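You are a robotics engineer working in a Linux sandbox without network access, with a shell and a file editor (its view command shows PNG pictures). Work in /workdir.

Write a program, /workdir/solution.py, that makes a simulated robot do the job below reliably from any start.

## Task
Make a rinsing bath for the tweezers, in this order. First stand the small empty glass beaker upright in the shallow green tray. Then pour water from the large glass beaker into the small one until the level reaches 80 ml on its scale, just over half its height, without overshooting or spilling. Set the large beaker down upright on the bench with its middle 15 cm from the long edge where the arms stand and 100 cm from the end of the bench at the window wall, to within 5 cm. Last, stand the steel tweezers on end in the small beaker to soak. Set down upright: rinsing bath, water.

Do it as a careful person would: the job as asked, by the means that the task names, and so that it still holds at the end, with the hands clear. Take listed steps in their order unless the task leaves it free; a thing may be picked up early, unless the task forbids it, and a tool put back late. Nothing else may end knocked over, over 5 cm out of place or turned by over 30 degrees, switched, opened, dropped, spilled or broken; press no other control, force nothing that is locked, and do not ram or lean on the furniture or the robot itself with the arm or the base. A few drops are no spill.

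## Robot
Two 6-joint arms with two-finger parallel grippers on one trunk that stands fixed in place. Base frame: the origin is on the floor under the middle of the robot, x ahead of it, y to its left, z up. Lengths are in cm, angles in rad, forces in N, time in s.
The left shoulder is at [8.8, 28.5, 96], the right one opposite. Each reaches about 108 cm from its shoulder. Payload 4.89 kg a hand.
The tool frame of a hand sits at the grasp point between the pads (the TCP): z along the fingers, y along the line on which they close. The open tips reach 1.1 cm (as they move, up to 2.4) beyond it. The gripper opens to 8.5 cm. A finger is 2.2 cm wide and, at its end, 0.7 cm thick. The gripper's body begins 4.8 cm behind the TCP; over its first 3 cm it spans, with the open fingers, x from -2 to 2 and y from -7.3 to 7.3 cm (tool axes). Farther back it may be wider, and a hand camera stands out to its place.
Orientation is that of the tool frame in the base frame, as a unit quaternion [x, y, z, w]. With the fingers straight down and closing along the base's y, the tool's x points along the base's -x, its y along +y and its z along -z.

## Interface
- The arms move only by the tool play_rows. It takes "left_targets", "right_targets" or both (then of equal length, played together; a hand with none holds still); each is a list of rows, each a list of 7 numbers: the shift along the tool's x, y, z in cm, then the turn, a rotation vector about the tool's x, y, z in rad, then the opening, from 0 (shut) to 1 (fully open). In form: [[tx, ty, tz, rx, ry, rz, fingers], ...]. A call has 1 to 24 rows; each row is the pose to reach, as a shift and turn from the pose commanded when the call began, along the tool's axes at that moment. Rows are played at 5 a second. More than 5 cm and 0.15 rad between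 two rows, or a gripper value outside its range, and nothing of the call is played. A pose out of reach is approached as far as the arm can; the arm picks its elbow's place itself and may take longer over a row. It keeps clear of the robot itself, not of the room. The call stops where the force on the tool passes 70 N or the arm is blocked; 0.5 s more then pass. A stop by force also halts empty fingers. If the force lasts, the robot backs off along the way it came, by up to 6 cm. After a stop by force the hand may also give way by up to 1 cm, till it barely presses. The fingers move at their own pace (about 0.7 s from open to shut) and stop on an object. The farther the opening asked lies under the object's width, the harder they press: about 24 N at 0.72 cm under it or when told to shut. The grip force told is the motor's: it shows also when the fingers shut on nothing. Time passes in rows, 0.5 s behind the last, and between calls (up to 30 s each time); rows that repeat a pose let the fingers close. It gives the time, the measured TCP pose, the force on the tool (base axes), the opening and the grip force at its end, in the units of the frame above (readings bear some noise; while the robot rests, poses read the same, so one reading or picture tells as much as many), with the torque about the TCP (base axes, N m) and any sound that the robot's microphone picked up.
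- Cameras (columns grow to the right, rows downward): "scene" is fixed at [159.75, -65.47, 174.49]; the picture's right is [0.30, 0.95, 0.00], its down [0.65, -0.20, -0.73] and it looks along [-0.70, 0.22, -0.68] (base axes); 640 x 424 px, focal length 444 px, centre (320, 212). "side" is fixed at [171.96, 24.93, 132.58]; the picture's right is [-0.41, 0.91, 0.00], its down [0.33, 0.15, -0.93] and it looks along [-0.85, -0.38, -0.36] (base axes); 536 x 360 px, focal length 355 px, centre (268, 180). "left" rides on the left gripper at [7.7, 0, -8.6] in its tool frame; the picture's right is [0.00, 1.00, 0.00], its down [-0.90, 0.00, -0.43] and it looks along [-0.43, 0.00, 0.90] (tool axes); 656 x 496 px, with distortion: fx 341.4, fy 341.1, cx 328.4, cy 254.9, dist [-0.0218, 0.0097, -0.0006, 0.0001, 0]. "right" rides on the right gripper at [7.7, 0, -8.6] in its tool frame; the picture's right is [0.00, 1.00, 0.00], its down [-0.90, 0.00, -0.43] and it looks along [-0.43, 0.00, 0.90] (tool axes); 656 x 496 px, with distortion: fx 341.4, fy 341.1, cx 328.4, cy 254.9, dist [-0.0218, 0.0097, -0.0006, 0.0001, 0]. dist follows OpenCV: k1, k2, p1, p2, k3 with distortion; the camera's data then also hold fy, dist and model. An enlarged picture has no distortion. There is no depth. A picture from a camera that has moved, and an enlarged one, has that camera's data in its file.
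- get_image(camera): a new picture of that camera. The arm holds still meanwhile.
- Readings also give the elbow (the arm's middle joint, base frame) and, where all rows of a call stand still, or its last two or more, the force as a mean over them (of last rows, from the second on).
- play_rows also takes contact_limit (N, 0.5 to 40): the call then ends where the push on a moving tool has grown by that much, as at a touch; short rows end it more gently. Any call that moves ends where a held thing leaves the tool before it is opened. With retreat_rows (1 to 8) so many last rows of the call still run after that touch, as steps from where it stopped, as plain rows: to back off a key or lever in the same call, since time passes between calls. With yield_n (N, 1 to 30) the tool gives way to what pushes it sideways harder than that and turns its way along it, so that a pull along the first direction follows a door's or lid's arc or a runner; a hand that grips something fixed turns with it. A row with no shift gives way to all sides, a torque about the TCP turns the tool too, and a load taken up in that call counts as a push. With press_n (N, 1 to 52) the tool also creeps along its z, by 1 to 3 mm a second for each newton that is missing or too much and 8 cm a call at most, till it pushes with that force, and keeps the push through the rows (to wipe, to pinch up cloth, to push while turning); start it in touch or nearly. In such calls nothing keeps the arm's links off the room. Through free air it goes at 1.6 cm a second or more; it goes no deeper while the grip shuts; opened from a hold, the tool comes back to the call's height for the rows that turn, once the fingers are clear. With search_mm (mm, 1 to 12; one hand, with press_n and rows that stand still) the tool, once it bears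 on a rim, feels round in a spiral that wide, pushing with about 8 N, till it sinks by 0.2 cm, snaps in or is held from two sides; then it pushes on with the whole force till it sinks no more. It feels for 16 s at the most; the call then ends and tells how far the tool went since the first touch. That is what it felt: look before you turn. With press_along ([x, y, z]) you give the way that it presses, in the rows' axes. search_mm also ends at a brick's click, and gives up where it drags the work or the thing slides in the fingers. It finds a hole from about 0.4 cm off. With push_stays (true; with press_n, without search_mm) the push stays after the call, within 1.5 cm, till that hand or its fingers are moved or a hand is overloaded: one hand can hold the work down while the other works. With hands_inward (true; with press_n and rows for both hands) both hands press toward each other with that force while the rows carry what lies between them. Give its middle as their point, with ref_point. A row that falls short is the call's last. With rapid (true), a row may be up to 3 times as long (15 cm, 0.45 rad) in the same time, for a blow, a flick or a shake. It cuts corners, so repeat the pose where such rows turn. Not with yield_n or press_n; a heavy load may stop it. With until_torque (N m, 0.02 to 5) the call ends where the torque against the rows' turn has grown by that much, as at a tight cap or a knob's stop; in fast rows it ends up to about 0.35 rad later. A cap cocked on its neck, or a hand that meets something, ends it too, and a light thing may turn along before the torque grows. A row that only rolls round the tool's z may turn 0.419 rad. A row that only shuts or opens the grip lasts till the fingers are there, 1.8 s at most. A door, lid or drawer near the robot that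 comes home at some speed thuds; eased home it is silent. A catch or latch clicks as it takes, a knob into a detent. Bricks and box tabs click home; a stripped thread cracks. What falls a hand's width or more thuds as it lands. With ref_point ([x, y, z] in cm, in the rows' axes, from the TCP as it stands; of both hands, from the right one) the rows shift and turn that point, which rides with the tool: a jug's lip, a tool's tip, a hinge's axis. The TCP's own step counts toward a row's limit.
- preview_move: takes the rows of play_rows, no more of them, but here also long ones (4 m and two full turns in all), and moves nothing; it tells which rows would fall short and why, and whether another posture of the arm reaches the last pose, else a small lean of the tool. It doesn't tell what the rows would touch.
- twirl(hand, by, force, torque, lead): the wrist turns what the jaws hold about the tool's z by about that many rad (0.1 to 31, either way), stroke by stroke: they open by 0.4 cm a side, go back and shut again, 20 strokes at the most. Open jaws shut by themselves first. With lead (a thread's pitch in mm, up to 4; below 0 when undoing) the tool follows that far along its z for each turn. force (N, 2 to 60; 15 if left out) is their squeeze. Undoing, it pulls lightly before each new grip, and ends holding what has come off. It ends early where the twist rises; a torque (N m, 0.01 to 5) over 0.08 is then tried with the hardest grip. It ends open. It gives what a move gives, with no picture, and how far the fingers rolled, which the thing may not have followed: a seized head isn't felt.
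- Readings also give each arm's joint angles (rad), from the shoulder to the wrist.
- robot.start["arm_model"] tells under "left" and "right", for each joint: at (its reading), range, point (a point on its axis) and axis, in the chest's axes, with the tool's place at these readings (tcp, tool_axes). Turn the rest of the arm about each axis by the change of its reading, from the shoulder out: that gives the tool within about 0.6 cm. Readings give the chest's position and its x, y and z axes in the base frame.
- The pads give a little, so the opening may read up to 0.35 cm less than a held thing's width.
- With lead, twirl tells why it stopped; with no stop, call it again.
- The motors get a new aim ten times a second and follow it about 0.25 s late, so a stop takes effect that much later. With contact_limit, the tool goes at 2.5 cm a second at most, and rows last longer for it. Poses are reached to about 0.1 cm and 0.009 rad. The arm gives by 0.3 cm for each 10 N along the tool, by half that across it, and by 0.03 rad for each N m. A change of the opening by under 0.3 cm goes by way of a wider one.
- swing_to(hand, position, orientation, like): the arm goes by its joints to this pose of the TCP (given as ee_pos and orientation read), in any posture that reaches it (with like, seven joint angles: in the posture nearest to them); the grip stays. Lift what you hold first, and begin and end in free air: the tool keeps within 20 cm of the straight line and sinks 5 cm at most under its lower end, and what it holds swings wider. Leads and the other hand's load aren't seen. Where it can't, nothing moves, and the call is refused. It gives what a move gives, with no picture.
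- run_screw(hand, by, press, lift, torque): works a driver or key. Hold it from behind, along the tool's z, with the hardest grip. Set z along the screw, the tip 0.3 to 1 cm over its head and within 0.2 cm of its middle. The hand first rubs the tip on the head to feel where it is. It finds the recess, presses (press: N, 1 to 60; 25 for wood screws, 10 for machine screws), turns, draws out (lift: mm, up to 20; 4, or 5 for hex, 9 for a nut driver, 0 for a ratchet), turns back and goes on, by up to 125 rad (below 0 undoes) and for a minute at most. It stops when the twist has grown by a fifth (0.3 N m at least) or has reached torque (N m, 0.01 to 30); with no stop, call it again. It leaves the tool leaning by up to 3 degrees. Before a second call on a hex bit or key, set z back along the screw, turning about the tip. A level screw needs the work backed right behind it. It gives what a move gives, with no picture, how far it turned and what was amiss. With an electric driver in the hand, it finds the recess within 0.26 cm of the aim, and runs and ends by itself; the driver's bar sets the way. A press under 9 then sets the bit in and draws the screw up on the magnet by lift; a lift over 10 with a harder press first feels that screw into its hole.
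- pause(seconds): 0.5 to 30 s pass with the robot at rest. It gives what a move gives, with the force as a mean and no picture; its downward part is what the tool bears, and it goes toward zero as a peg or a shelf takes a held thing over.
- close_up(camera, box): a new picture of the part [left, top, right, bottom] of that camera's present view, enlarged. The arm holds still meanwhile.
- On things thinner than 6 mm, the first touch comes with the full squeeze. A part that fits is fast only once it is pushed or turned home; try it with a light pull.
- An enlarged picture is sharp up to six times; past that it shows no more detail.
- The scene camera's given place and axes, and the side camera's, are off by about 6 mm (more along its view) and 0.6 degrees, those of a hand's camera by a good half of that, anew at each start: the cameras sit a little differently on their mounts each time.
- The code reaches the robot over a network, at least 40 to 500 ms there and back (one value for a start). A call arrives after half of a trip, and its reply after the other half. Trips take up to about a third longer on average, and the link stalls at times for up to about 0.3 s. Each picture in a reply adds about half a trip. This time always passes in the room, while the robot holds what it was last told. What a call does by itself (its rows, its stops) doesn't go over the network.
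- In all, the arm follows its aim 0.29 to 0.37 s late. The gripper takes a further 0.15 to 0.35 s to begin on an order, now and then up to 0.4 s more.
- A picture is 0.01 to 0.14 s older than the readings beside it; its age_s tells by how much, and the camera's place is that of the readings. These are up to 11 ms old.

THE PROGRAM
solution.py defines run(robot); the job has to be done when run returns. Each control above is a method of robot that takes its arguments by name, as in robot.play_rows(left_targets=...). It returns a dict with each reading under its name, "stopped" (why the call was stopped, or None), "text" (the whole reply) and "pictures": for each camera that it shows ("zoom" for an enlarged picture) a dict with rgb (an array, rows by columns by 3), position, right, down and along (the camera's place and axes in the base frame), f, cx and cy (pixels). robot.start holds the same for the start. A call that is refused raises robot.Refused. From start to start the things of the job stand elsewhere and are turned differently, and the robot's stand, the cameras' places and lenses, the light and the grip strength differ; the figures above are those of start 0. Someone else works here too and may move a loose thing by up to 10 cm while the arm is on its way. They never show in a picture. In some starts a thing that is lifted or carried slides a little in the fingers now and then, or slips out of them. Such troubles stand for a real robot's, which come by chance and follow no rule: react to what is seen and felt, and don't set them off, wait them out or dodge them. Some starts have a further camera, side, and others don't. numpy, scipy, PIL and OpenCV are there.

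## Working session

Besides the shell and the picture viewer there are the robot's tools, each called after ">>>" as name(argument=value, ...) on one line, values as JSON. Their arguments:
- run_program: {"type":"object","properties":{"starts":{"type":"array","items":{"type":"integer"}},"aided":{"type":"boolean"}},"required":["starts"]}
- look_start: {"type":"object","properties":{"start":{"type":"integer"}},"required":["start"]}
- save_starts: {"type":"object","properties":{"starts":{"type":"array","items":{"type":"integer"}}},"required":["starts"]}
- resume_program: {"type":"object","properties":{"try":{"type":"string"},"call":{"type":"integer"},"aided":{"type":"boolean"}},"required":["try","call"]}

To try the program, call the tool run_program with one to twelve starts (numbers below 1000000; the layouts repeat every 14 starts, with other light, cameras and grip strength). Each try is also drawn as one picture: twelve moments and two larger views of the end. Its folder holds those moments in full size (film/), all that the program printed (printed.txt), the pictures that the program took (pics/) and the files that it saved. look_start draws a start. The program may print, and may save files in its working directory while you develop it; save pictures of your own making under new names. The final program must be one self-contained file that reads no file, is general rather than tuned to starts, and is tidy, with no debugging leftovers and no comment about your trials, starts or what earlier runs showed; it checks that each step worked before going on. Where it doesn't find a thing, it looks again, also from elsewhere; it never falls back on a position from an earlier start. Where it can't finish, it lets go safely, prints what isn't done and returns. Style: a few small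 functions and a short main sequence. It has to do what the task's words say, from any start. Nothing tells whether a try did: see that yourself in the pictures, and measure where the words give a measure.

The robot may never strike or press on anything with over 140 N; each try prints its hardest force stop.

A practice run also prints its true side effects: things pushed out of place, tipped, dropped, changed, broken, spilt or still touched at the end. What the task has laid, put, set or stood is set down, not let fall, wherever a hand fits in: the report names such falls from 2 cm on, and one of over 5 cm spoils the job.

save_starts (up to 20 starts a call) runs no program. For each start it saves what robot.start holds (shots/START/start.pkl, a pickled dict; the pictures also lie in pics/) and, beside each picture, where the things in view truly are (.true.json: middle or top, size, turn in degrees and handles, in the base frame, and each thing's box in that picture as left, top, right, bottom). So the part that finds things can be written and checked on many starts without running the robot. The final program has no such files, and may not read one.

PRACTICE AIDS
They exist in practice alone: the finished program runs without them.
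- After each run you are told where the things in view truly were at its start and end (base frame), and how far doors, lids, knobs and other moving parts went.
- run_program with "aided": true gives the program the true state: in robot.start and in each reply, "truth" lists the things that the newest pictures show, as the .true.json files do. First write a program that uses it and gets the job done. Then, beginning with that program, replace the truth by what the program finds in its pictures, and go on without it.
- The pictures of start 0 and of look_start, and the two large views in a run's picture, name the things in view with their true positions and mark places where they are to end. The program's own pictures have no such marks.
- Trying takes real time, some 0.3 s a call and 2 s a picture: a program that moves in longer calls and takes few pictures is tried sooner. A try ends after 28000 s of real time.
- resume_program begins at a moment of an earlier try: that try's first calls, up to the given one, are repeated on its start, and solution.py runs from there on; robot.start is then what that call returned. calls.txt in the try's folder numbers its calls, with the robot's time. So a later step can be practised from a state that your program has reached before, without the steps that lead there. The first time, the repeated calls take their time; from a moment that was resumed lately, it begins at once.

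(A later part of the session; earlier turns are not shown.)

View /workdir/v/a.png

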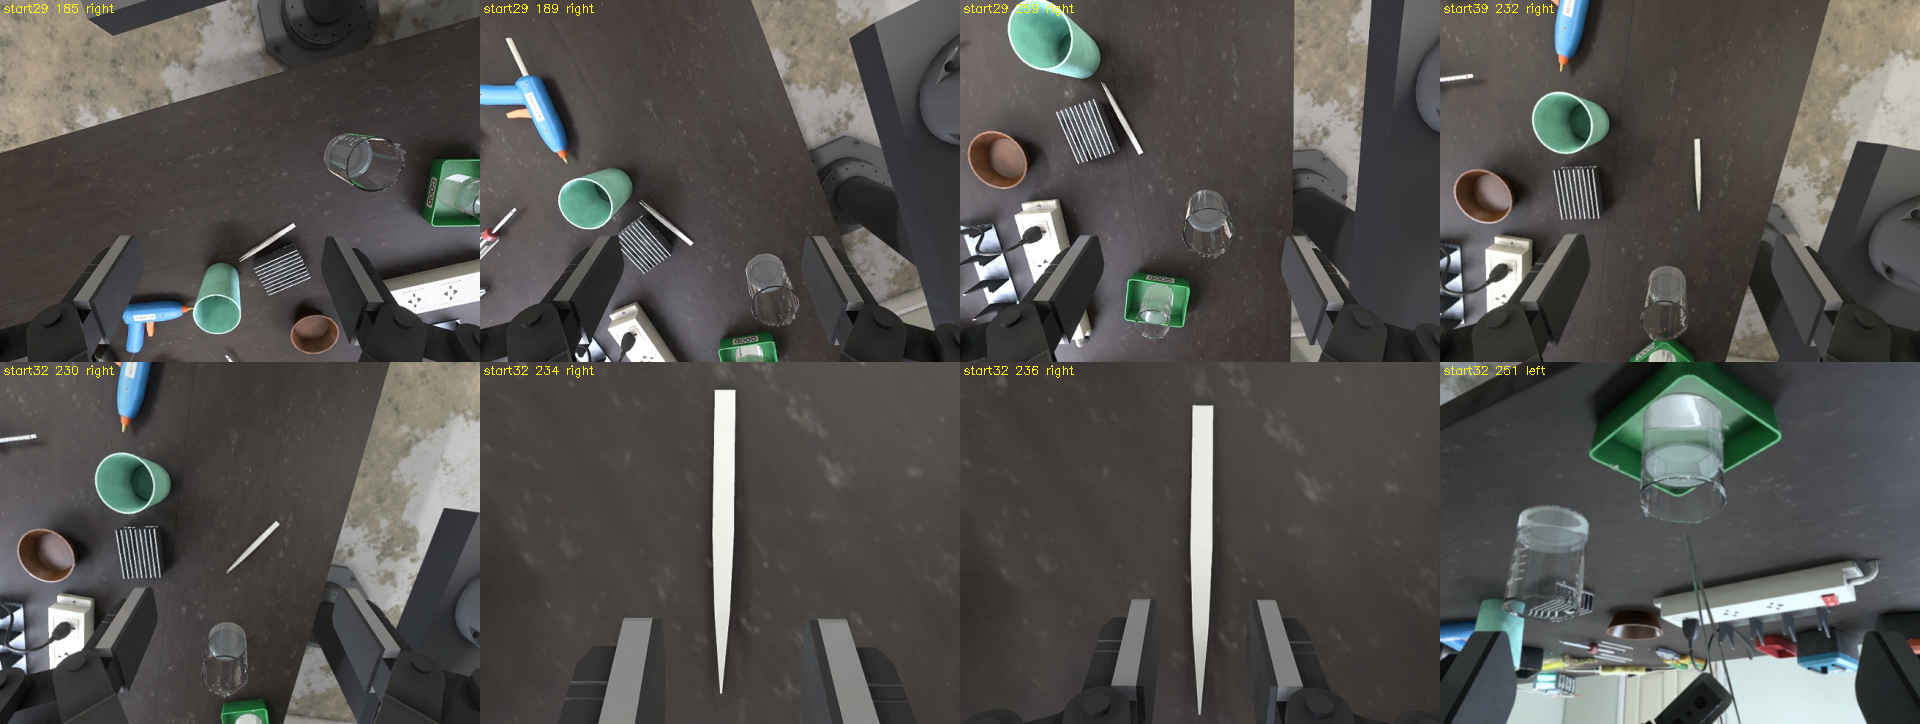

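```bash
cd /workdir; cat dev/lib.py dev/m.py dev/pm.py dev/d.sh dev/build.sh; ls runs 2>/dev/null | tail; ls
```

```text
s=open('/workdir/dev/main.py').read()
def rep(a,b,n=1):
    global s
    assert s.count(a)==n,(s.count(a),a)
    s=s.replace(a,b)
def between(a,b,new):
    global s
    i=s.index(a); j=s.index(b,i)
    s=s[:i]+new+s[j:]
def save(): open('/workdir/dev/main.py','w').write(s)
import sys, pickle, glob, re
exec(open('/workdir/dev/main.py').read())
def note(*a):
    with np.printoptions(precision=2, suppress=True, linewidth=200):
        if VERBOSE: print(*[round(float(x), 2) if isinstance(x, (float, np.floating)) else x for x in a], end=' | ')
VERBOSE = True
#!/usr/bin/env python3
"""pm.py cols width run:n,n,n ... ; a trailing r turns a picture upright"""
import sys, pickle, cv2, numpy as np
cols, w = int(sys.argv[1]), int(sys.argv[2]); ims=[]
for a in sys.argv[3:]:
    run, ns = a.split(':'); P = pickle.load(open(f'/workdir/runs/{run}/pics.pkl','rb'))
    for n in ns.split(','):
        k = int(n.rstrip('r'))
        p = P[k] if k < 0 else min(P, key=lambda p: abs(p['n']-k))
        im = p['pic']['rgb'][...,::-1]
        if n.endswith('r'): im = im[::-1,::-1]
        im = cv2.resize(im,(w,int(w*.756)),interpolation=cv2.INTER_AREA).copy()
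        cv2.putText(im,f"{run[4:]} {p['n']} {p['camera']}",(3,12),0,0.4,(0,255,255),1); ims.append(im)
while len(ims)%cols: ims.append(np.zeros_like(ims[0]))
cv2.imwrite('/workdir/v/a.png',np.vstack([np.hstack(ims[i:i+cols]) for i in range(0,len(ims),cols)]))
#!/bin/bash
grep -v "T bench\|room \[[1.5 ]*\]\|chose 0" /workdir/runs/$1/debug.txt | sed 's/\[[0-9]*\.[0-9], [0-9]*\.[0-9], [0-9]*\.[0-9]\]$//; s/  */ /g' | cut -c1-${2:-170}
#!/bin/bash
cd /workdir
if [ "$1" = final ]; then grep -v '#D$' dev/main.py > solution.py; else cat dev/main.py dev/harness.py > solution.py; fi
python3 -c "import ast;ast.parse(open('solution.py').read())" && wc -l solution.py
012_start28
012_start29
012_start30
012_start32
012_start33
012_start34
012_start37
012_start39
012_start40
012_start41
dev
pics
runs
shots
solution.py
start0
v
```

```bash
cd /workdir; sed -n 1,480p dev/main.py
```

```text
"""Makes a rinsing bath for the tweezers.

The left hand stands the small beaker in the tray, pours from the large one and sets that down.
The right hand watches the level and then stands the tweezers in the bath. All things are found
with the hand cameras; glass is found by laying its known outline over the edges in a picture.

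Lengths are in cm. A pose is (x, y, z, yaw, tilt): at a positive tilt the fingers lean from
straight down toward the heading given by the yaw, with the camera beneath them.
"""
from collections import namedtuple
from contextlib import suppress
from types import SimpleNamespace

import cv2
import numpy as np
from scipy import ndimage, optimize
from scipy.spatial.distance import cdist
from scipy.spatial.transform import Rotation

rad = np.radians

# A beaker is gripped `depth` under its rim, with the hand at the tilt `lean`.
Beaker = namedtuple('Beaker', 'name radius height spout depth lean')
# A thing in the hand: its origin (a beaker's rim, the tweezers' tips) in the tool frame,
# and the hand's tilt at which it stands upright.
Hold = namedtuple('Hold', 'origin lean')

SMALL = Beaker('small beaker', 2.72, 6.95, 0.34, 2.6, 0.0)
LARGE = Beaker('large beaker', 3.42, 9.5, 0.42, 3.2, rad(20))
BENCH = 75.0
TRAY_FLOOR = BENCH + 0.4
TRAY_HALF, TRAY_HEIGHT = np.array([5.42, 4.42]), 2.6
BATH_RIM = TRAY_FLOOR + SMALL.height
BATH_BOTTOM = BATH_RIM - 6.5
ML_PER_CM, ML_PER_DEGREE = 21.7, 4.9
LEVEL = 80.0
GOAL = (15.0, 100.0)
TWEEZERS, PINCH = 11.8, 10.3
CAMERA, PAD_CORNER, WRIST = np.array([(7.7, 0, -8.6), (-1.1, 0, 2.4), (0, 0, -24.2)])
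FREE_AIR, TRAVEL = 90.5, 93.5
ATTEMPTS = 6


class Setback(Exception):
    """A step did not go as it should."""


def expect(condition, trouble):
    if not condition:
        raise Setback(trouble)


# ---------------------------------------------------------------- geometry

def heading(angle):
    return np.stack([np.cos(angle), np.sin(angle)], -1)


def at_height(xy, z):
    return np.stack(np.broadcast_arrays(xy[..., 0], xy[..., 1], z), -1)


def circle(centre, radius, z, count=48):
    around = heading(np.linspace(0, 2 * np.pi, count, endpoint=False))
    return at_height(np.asarray(centre)[..., None, :] + radius * around, z)


def cylinder(centre, radius, bottom, top):
    return circle(centre, radius, np.linspace(bottom, top, 10)[:, None], 24).reshape(-1, 3)


def grid(centre, half, step):
    ticks = [c + np.arange(-h, h + 1e-6, s) for c, h, s in np.broadcast(centre, half, step)]
    return np.stack(np.meshgrid(*ticks, indexing='ij'), -1)


def peak(places, scores):
    best = np.unravel_index(np.argmax(scores), scores.shape)
    return places[best], float(scores[best])


def search(score, place, *stages):
    """The best place and its score, on ever finer grids given as (half width, step)."""
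    for half, step in stages:
        places = grid(place, half, step)
        place, value = peak(places, score(places))
    return place, value


def tool_axes(yaw, tilt):
    return Rotation.from_euler('ZY', [yaw, np.pi - tilt]).as_matrix()


def pose_for(point, yaw, tilt, offset):
    """The pose that brings a point of the tool frame, `offset`, to `point`."""
    return np.r_[point - tool_axes(yaw, tilt) @ offset, yaw, tilt]


def view_pose(target, yaw, slant, distance):
    ray = np.r_[np.sin(slant) * heading(yaw), -np.cos(slant)]
    return pose_for(target - distance * ray, yaw, slant - rad(25.5), CAMERA)


def carry_pose(hold, point, yaw, tip=0.0, part=(0, 0, 0)):
    """The pose that brings a part of the held thing to `point`, tipped toward the heading."""
    return pose_for(point, yaw, hold.lean - tip, hold.origin + tool_axes(0, hold.lean).T @ part)


def above(pose, z=TRAVEL):
    return np.r_[pose[:2], z, pose[3:]]


def in_free_air(pose):
    return above(pose) if pose[2] < FREE_AIR else pose


def eased(count, stay=0):
    """Steps from 0 to 1 that start and stop softly, and then stay."""
    return (1 - np.cos(np.pi * np.minimum(np.arange(1, count + stay + 1) / count, 1))) / 2


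def hand_balls(pose, gap):
    """The hand with its camera and wrist as a set of balls (x, y, z, radius)."""
    side = np.array([(0, gap / 2 + 0.3, 0.8, 0.9), (0, gap / 2 + 0.5, -1.3, 1.0),
                     (0, gap / 2 + 1.6, -3.6, 1.7), (0, gap / 4 + 2.7, -7.5, 2.5)])
    middle = [(0, 0, -8, 3.7), (0, 0, -13, 4.3), (0, 0, -18, 4.3), (8.2, 0, -9.6, 3), (*WRIST, 6)]
    balls = np.vstack([side, side * [1, -1, 1, 1], middle])
    return np.c_[pose[:3] + balls[:, :3] @ tool_axes(*pose[3:]).T, balls[:, 3]]


def clearance(balls, others):
    """The room between balls and other balls, or points."""
    return np.min(cdist(balls[:, :3], others[:, :3]) - balls[:, 3:] - others[:, 3:].sum(1))


# ---------------------------------------------------------------- pictures

class View:
    """A hand camera's picture, with the camera's place corrected for its mount."""

    def __init__(self, picture, mount, gap=None):
        axes = np.column_stack([picture['right'], picture['down'], picture['along']])
        self.eye = picture['position'] + axes @ mount[:3]
        self.axes = axes @ Rotation.from_rotvec(mount[3:]).as_matrix()
        self.picture, self.rgb, self.gap = picture, picture['rgb'], gap
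        self.focal = float(picture['f']), float(picture.get('fy', picture['f']))
        self.centre = float(picture['cx']), float(picture['cy'])
        self.distortion = np.asarray(picture.get('dist', np.zeros(5)), float)
        self.edges = {}

    def pixels(self, points):
        """Columns and rows of the points, and whether they are seen past the empty fingers."""
        local = (points - self.eye).astype('f4') @ self.axes.astype('f4')
        x, y = (local[..., i] / np.maximum(local[..., 2], 0.1) for i in (0, 1))
        r2 = np.minimum(x * x + y * y, 2)
        scale = 1 + r2 * (float(self.distortion[0]) + r2 * float(self.distortion[1]))
        u, v = self.centre[0] + self.focal[0] * x * scale, self.centre[1] + self.focal[1] * y * scale
        seen = (u > 1) & (u < self.rgb.shape[1] - 2) & (v > 1) & (v < self.rgb.shape[0] - 2)
        if self.gap is not None:
            beside = (y > np.clip(0.8 * abs(x) - 0.25, 0.1, 0.38)) & (abs(x) > 0.04 * self.gap - 0.05)
            seen &= ~beside & (y < 0.6)
        return u, v, seen

    def rays(self, pixels):
        lens = np.diag([*self.focal, 1.0])
        lens[:2, 2] = self.centre
        xy = cv2.undistortPoints(pixels[:, None], lens, self.distortion)[:, 0]
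        rays = np.c_[xy, np.ones(len(xy))] @ self.axes.T
        return rays / np.linalg.norm(rays, axis=1, keepdims=True)

    def colours(self, points):
        u, v, seen = self.pixels(points)
        planes = [ndimage.map_coordinates(self.rgb[..., i], [v, u], 'f4', order=1) for i in range(3)]
        return np.stack(planes, -1), seen

    def brightness(self, points):
        """How many times brighter than the bare bench the points look."""
        rgb, seen = self.colours(points)
        return rgb.max(-1) / np.median(self.rgb[::8, ::8].max(-1)), seen

    def match(self, curves, blur=1.0):
        """For each point of the curves, how well an edge runs along there, from -1 to 1."""
        if blur not in self.edges:
            image = cv2.GaussianBlur(np.sqrt(self.rgb.astype('f4') + 8), (0, 0), 0.8)
            slope = cv2.Sobel(image, -1, 1, 0) + 1j * cv2.Sobel(image, -1, 0, 1)
            turn, power = (ndimage.gaussian_filter(a.sum(2), blur) for a in (slope ** 2, abs(slope) ** 2))
            self.edges[blur] = turn / (power + 4 * np.median(power) + 1e-6)
        u, v, seen = self.pixels(curves)
        along = np.gradient(u + 1j * v, axis=-1) ** 2
        edges = ndimage.map_coordinates(self.edges[blur], [v, u], order=1)
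        return -(edges * along.conj()).real / (abs(along) + 1e-9) * seen


def calibrate(pictures):
    """The camera's shift and turn on its mount that make the rays to the same features meet."""
    sift = cv2.SIFT_create(2500, contrastThreshold=0.015, enable_precise_upscale=True)
    features = [sift.detectAndCompute(cv2.cvtColor(p['rgb'], cv2.COLOR_RGB2GRAY), None) for p in pictures]
    pairs = []
    for i, j in zip(*np.triu_indices(len(pictures), 1)):
        matches = cv2.BFMatcher().knnMatch(features[i][1], features[j][1], k=2)
        spots = np.reshape([(features[i][0][m.queryIdx].pt, features[j][0][m.trainIdx].pt)
                            for m, n in matches if m.distance < 0.75 * n.distance], (-1, 2, 2))
        spots = spots[np.linalg.norm(spots[:, 0] - spots[:, 1], axis=1) > 4]
        if len(spots):
            pairs.append((i, j, spots))

    def misses(mount):
        views = [View(p, mount) for p in pictures]
        errors = [mount[:3] / 0.6, mount[3:] / 0.012]
        for i, j, spots in pairs:
            a, b, base = views[i].rays(spots[:, 0]), views[j].rays(spots[:, 1]), views[j].eye - views[i].eye
            size = np.hypot(*(np.linalg.norm(np.cross(base, ray), axis=1) for ray in (a, b)))
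            errors.append(views[i].focal[0] * np.cross(a, b) @ base / (size + 1e-9))
        return np.concatenate(errors)

    mount = np.zeros(6)
    for scale in (3, 0.4):
        mount = optimize.least_squares(misses, mount, loss='cauchy', f_scale=scale,
                                       x_scale=[1] * 3 + [0.02] * 3).x
    return mount


# ---------------------------------------------------------------- the arms

class Arm:
    def __init__(self, robot, name):
        self.robot, self.name = robot, name
        self.side = 1 if name == 'left' else -1
        self.home = np.array([52, 53.5 * self.side - 8.5, 110, 0, 0])
        self.opening, self.mount = 1.0, np.zeros(6)
        self.other = self.hold = self.source = None
        self.read(robot.start)
        self.first_picture = robot.start['pictures'][name]
        self.first_place = self.position, self.axes

    def read(self, reply):
        self.position = np.array(reply[self.name + '_ee_pos'], float)
        self.axes = Rotation.from_quat(reply[self.name + '_orientation']).as_matrix()
        self.gap = reply[self.name + '_finger_gap']
        yaw, tilt = np.arctan2(-self.axes[0, 1], self.axes[1, 1]), np.arctan2(*-self.axes[2, [0, 2]])
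        self.pose = self.unwound(np.r_[self.position, yaw, tilt])
        return reply

    def bearing(self, pose):
        """The heading of the forearm with the hand at this pose."""
        x, y = pose[:2] + tool_axes(*pose[3:])[:2] @ WRIST - (6, 42 * self.side)
        return np.arctan2(y, x) + self.side * np.arcsin(13.3 / max(np.hypot(x, y), 14))

    def unwound(self, pose):
        """The same pose with its yaw within half a turn of the middle of the wrist's range."""
        middle = self.bearing(pose)
        return np.r_[pose[:3], middle + (pose[3] - middle + np.pi) % (2 * np.pi) - np.pi, pose[4]]

    def balls(self, pose):
        """The hand and the two joints behind its wrist, with the hand at this pose."""
        hand, outward = hand_balls(pose, self.gap), np.r_[heading(self.bearing(pose) + self.side * np.pi / 2), 0, 0]
        link = np.r_[self.side * np.cross(outward[:3], tool_axes(*pose[3:])[:, 2]), 0]
        joint = hand[-1] + 10 * link / np.linalg.norm(link)
        return np.vstack([hand, joint, joint + 12.7 * outward])

    def keeps_clear(self, poses):
        """Whether the hand stays off the other one at all these poses."""
        other = self.other.balls(self.other.pose)
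        now, *later = (clearance(self.balls(pose), other) for pose in (self.pose, *poses))
        return min(later) > min(now - 0.5, 2.0)

    def targets(self, poses):
        rows, turn = [], np.zeros(3)
        for pose in poses:
            short = Rotation.from_matrix(self.axes.T @ tool_axes(*pose[3:])).as_rotvec()
            long = short * (1 - 2 * np.pi / max(np.linalg.norm(short), 0.1))
            turn = min(short, long, key=lambda way: np.linalg.norm(way - turn))
            rows.append([*self.axes.T @ (pose[:3] - self.position), *turn, self.opening])
        return {self.name + '_targets': np.array(rows).tolist()}

    def reaches(self, poses):
        """Whether the hand can go through these poses, with a little to spare round the last."""
        stops = [self.pose] + [self.unwound(pose) for pose in poses]
        coarse, fine = (np.vstack([np.linspace(a, b, count + 1)[1:] for a, b in zip(stops, stops[1:])])
                        for count in (22 // len(poses), 15))
        spare = np.r_[1.5 * heading(self.bearing(stops[-1])), 0, 0, 0] + (0, 0, 0, rad(3), 0)
        if not self.keeps_clear(fine):
            note('   blocked by the other hand')  #D
            return False
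        try:
            reply = self.robot.preview_move(**self.targets([*coarse, stops[-1] + spare, stops[-1] - spare]))
        except self.robot.Refused:
            note('   preview refused')  #D
            return False
        return 'every row is in reach' in reply['text']

    def routes(self, pose):
        """Stops in the free air on the way to the pose: straight, or bowed away from the robot."""
        start, end = in_free_air(self.pose), in_free_air(self.unwound(pose))
        return [[start, end], [start, (start + end) / 2 + (14, 0, 4, 0, 0), end]]

    def play(self, poses, **options):
        """Plays the poses; tells whether a touch, where one was felt for, ended them early."""
        expect(self.keeps_clear(poses), f'the {self.other.name} hand is in the way')
        note('   near', self.name, _near) if (_near := min(clearance(self.balls(p), self.other.balls(self.other.pose)) for p in poses)) < 5 else 0  #D
        for first in range(0, len(poses), 24):
            reply = self.read(self.robot.play_rows(**self.targets(poses[first:first + 24]), **options))
            if self.hold and self.gap < 8.5 * self.opening + 0.12:
                self.hold = None
                raise Setback(f'the load has slipped out of the {self.name} hand')
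            if reply['stopped']:
                expect('contact_limit' in options, f"the {self.name} arm stopped: {reply['stopped']}")
                return True
            miss = self.pose - self.unwound(poses[first:first + 24][-1])
            expect(np.linalg.norm(miss * (1, 1, 1, 0, 20)) < 1.5, f'the {self.name} hand fell short of its aim')
        return False

    def go(self, pose, pace=1.0):
        """Moves straight to the pose, easing in and out."""
        way = self.unwound(pose) - self.pose
        count = int(3 + max(np.linalg.norm(way[:3]) / 5, np.linalg.norm(way[3:]) / 0.16) / pace)
        self.play(self.pose + eased(count, 2)[:, None] * way, rapid=True)

    def travel(self, pose, pace=1.0):
        """Goes to the pose by way of the free air over the things on the bench."""
        routes = self.routes(pose)
        for stop in *next((route for route in routes if self.reaches(route)), routes[0]), self.unwound(pose):
            if np.linalg.norm((stop - self.pose) * (1, 1, 1, 20, 20)) > 0.4:
                self.go(stop, pace if min(stop[2], self.pose[2]) > FREE_AIR - 0.3 else 0.45)

    def feel_to(self, pose, step=0.5, force=4.0):
        """Moves slowly toward the pose; tells whether it touched something on the way."""
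        way = self.unwound(pose) - self.pose
        count = int(np.linalg.norm(way[:3]) / step) + 2
        return self.play(self.pose + np.linspace(0, 1, count)[1:, None] * way, contact_limit=force)

    def grip(self, gap):
        self.opening = min(gap / 8.5, 1.0)
        self.play([self.pose] * 2)

    def lower(self, pose):
        """Lowers the held thing till it stands, at about that pose."""
        self.travel(above(pose), 0.5)
        return self.feel_to(above(pose, pose[2] + 1.2)) or self.feel_to(above(pose, pose[2] - 1.5), 0.2)

    def release(self):
        self.hold = None
        self.grip(self.gap + 1.8)

    def park(self):
        self.travel(self.home)
        if self.opening < 1:
            self.grip(8.5)

    def back_off(self):
        """Puts what the hand holds back where it came from, and gets out of the way."""
        if self.hold:
            place = carry_pose(self.hold, *self.source)
            with suppress(Setback):
                self.lower(place)
            expect(not self.hold or np.linalg.norm(self.position - place[:3]) < 4, 'the load cannot be put back')
        if self.pose[2] < FREE_AIR:
            self.release()
        self.park()

    def look(self, points=None, past_fingers=True):
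        """A new view; given points, an enlarged one that takes them in."""
        gap = self.gap if past_fingers else None
        if points is None:
            return View(self.robot.get_image(camera=self.name)['pictures'][self.name], self.mount, gap)
        position, axes = self.first_place
        whole = View(self.first_picture, self.mount)
        u, v, _ = whole.pixels((points - self.position) @ self.axes @ axes.T + position)
        size = np.array(whole.rgb.shape[1::-1])
        half = np.minimum(size, size * max(np.ptp(u) / size[0], np.ptp(v) / size[1], 0.25)) / 2
        middle = np.clip([(u.min() + u.max()) / 2, (v.min() + v.max()) / 2], half, size - half)
        box = [int(c) for c in (*(middle - half), *(middle + half))]
        return View(self.robot.close_up(camera=self.name, box=box)['pictures']['zoom'], self.mount, gap)

    def choose(self, options, clutter=None, gap=8.5):
        """The index of the first option (a list of poses) in reach among those with most room."""
        room = [1.5 if clutter is None else min(1.5, *(clearance(hand_balls(pose, gap), clutter) for pose in poses))
                for poses in options]
        note('room', np.round(room, 1))  #D
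        for i in np.argsort(-np.round(room, 1), kind='stable'):
            if room[i] > -1 and any(self.reaches(route + options[i]) for route in self.routes(options[i][0])):
                note('chose', i)  #D
                return i
        raise Setback(f'the {self.name} hand finds no free way to its work')

    def go_to_view(self, target, yaws, slant, distance):
        """Points the camera at the target from the first of these sides that is in reach."""
        poses = [view_pose(target, yaw, slant, distance) for yaw in yaws]
        self.travel(poses[self.choose([[pose] for pose in poses])])


# ---------------------------------------------------------------- finding things

class Bench:
    """The bench's front corner at the window wall, and the directions of its edges."""

    def __init__(self, views):
        self.corner, self.inward, self.along = max(
            (self.front_edge(views, angle) for angle in rad(np.arange(-6, 6.1, 0.5))), key=lambda e: e[0])[1:]
        ticks = np.arange(-110, 0, 0.25)[::-1]
        strip = at_height(self.place(np.arange(1, 6, 0.5), ticks[:, None]), BENCH)
        light = np.min([np.where(seen, rgb.mean(-1), np.inf).min(1)
                        for rgb, seen in (view.colours(strip) for view in views)], 0)
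        seen = np.isfinite(light)
        expect(seen.sum() > 120, "the bench's edge is not in sight")
        dark = light < 1.8 * np.median(light[seen][:100])
        last = np.argmax(np.cumsum(seen * (2 * dark - 1)))
        expect(seen[last:last + 12].all(), "the bench's end is not in sight")
        self.corner = self.place(0, ticks[last] - 0.5)

    @staticmethod
    def front_edge(views, angle):
        """The strongest step from the light floor to the dark top at this angle."""
        inward, along, ticks = heading(angle), heading(angle - np.pi / 2), np.arange(22, 80, 0.25)
        points = at_height(ticks[:, None, None] * inward + np.arange(-70, 70.0)[:, None] * along, BENCH)
        light = np.hstack([np.where(seen, np.log(rgb.mean(-1) + 5), np.nan)
                           for rgb, seen in (view.colours(points) for view in views)])
        steps = np.nansum(np.clip(light[:-4] - light[4:], -0.4, 0.4), 1)
        offset, strength = peak(ticks[2:-2], ndimage.uniform_filter1d(steps, 3))
        return strength, offset * inward, inward, along

    def place(self, from_edge, from_end):
        return self.corner + np.multiply.outer(from_edge, self.inward) + np.multiply.outer(from_end, self.along)


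def beaker_match(view, kind, xy, floor, blur):
    rim, foot = circle(xy, kind.radius, floor + kind.height), circle(xy, kind.radius - 0.08, floor)
    return 0.75 * view.match(rim, blur).mean(-1) + 0.25 * view.match(foot, blur).mean(-1)


def find_beaker(scan, kind, apart_from=None):
    """The place where the views best show a beaker's rim and foot round see-through glass."""
    def score(xy):
        total = count = 0
        for view in scan.views:
            light, seen = view.brightness(circle(xy, kind.radius, BENCH + kind.height, 16))
            total += beaker_match(view, kind, xy, BENCH, 1.0) - 0.4 * (seen * (light > 2.2)).mean(-1)
            count += seen.mean(-1)
        free = 1 if apart_from is None else np.linalg.norm(xy - apart_from, axis=-1) > 6
        return free * total / np.maximum(count, 1.3)

    xy, value = search(score, scan.centre, (scan.half, 0.3), (0.3, 0.1))
    _g = grid(scan.centre, scan.half, 0.3)  #D
    note('find', kind.name, xy, value, 'next', score(_g)[np.linalg.norm(_g - xy, axis=-1) > 6].max())  #D
    expect(value > 0.28, f'the {kind.name} is not in sight')
    return xy


def measure_beaker(view, kind, xy, floor):
    """The exact place of a beaker that a close view should show at about xy."""
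    found, value = search(lambda p: beaker_match(view, kind, p, floor, 3.0), xy, (1.0, 0.05))
    note('measure', kind.name, found, found - xy, value)  #D
    expect(value > 0.45, f'the {kind.name} is not where it was seen')
    return found


def find_spout(view, kind, xy):
    angles, span = rad(np.arange(0, 360, 2.0)), rad(np.linspace(-20, 20, 21))
    bulge = kind.spout * np.exp(-abs(span / rad(13)) ** 1.5)
    out, back = (view.match(at_height(xy + (kind.radius + r[:, None]) * heading(angles[:, None] + span),
                                      BENCH + kind.height), 2.0).mean(-1)
                 for r in (bulge, 1.12 * kind.spout - bulge))
    angle, value = peak(angles, out - back)
    note('spout', np.degrees(angle), value, (out - back)[np.cos(angles - angle) < 0.87].max())  #D
    return angle, value


def find_tray(views, centre, half):
    """The middle of the green tray: first by its colour, then by its rim."""
    xy = grid(centre, half, 0.5)
    shown = [view.colours(at_height(xy, BENCH + 1)) for view in views]
    green = sum(seen * np.clip((rgb[..., 1] - rgb[..., ::2].max(-1)) / (rgb[..., 1] + 15), 0, 0.45)
                for rgb, seen in shown) / np.maximum(sum(seen for _, seen in shown), 1)
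    middle, amount = peak(xy, ndimage.uniform_filter(green, 15, mode='constant'))
    side = 1 + 1j * np.linspace(-0.8, 0.8, 10)
    sides = np.array([side * 1j ** k for k in range(4)])
    sides = sides.real * TRAY_HALF[0] + 1j * sides.imag * TRAY_HALF[1]

    def score(places):
        x, y, angle = (places[..., i, None, None] for i in range(3))
```

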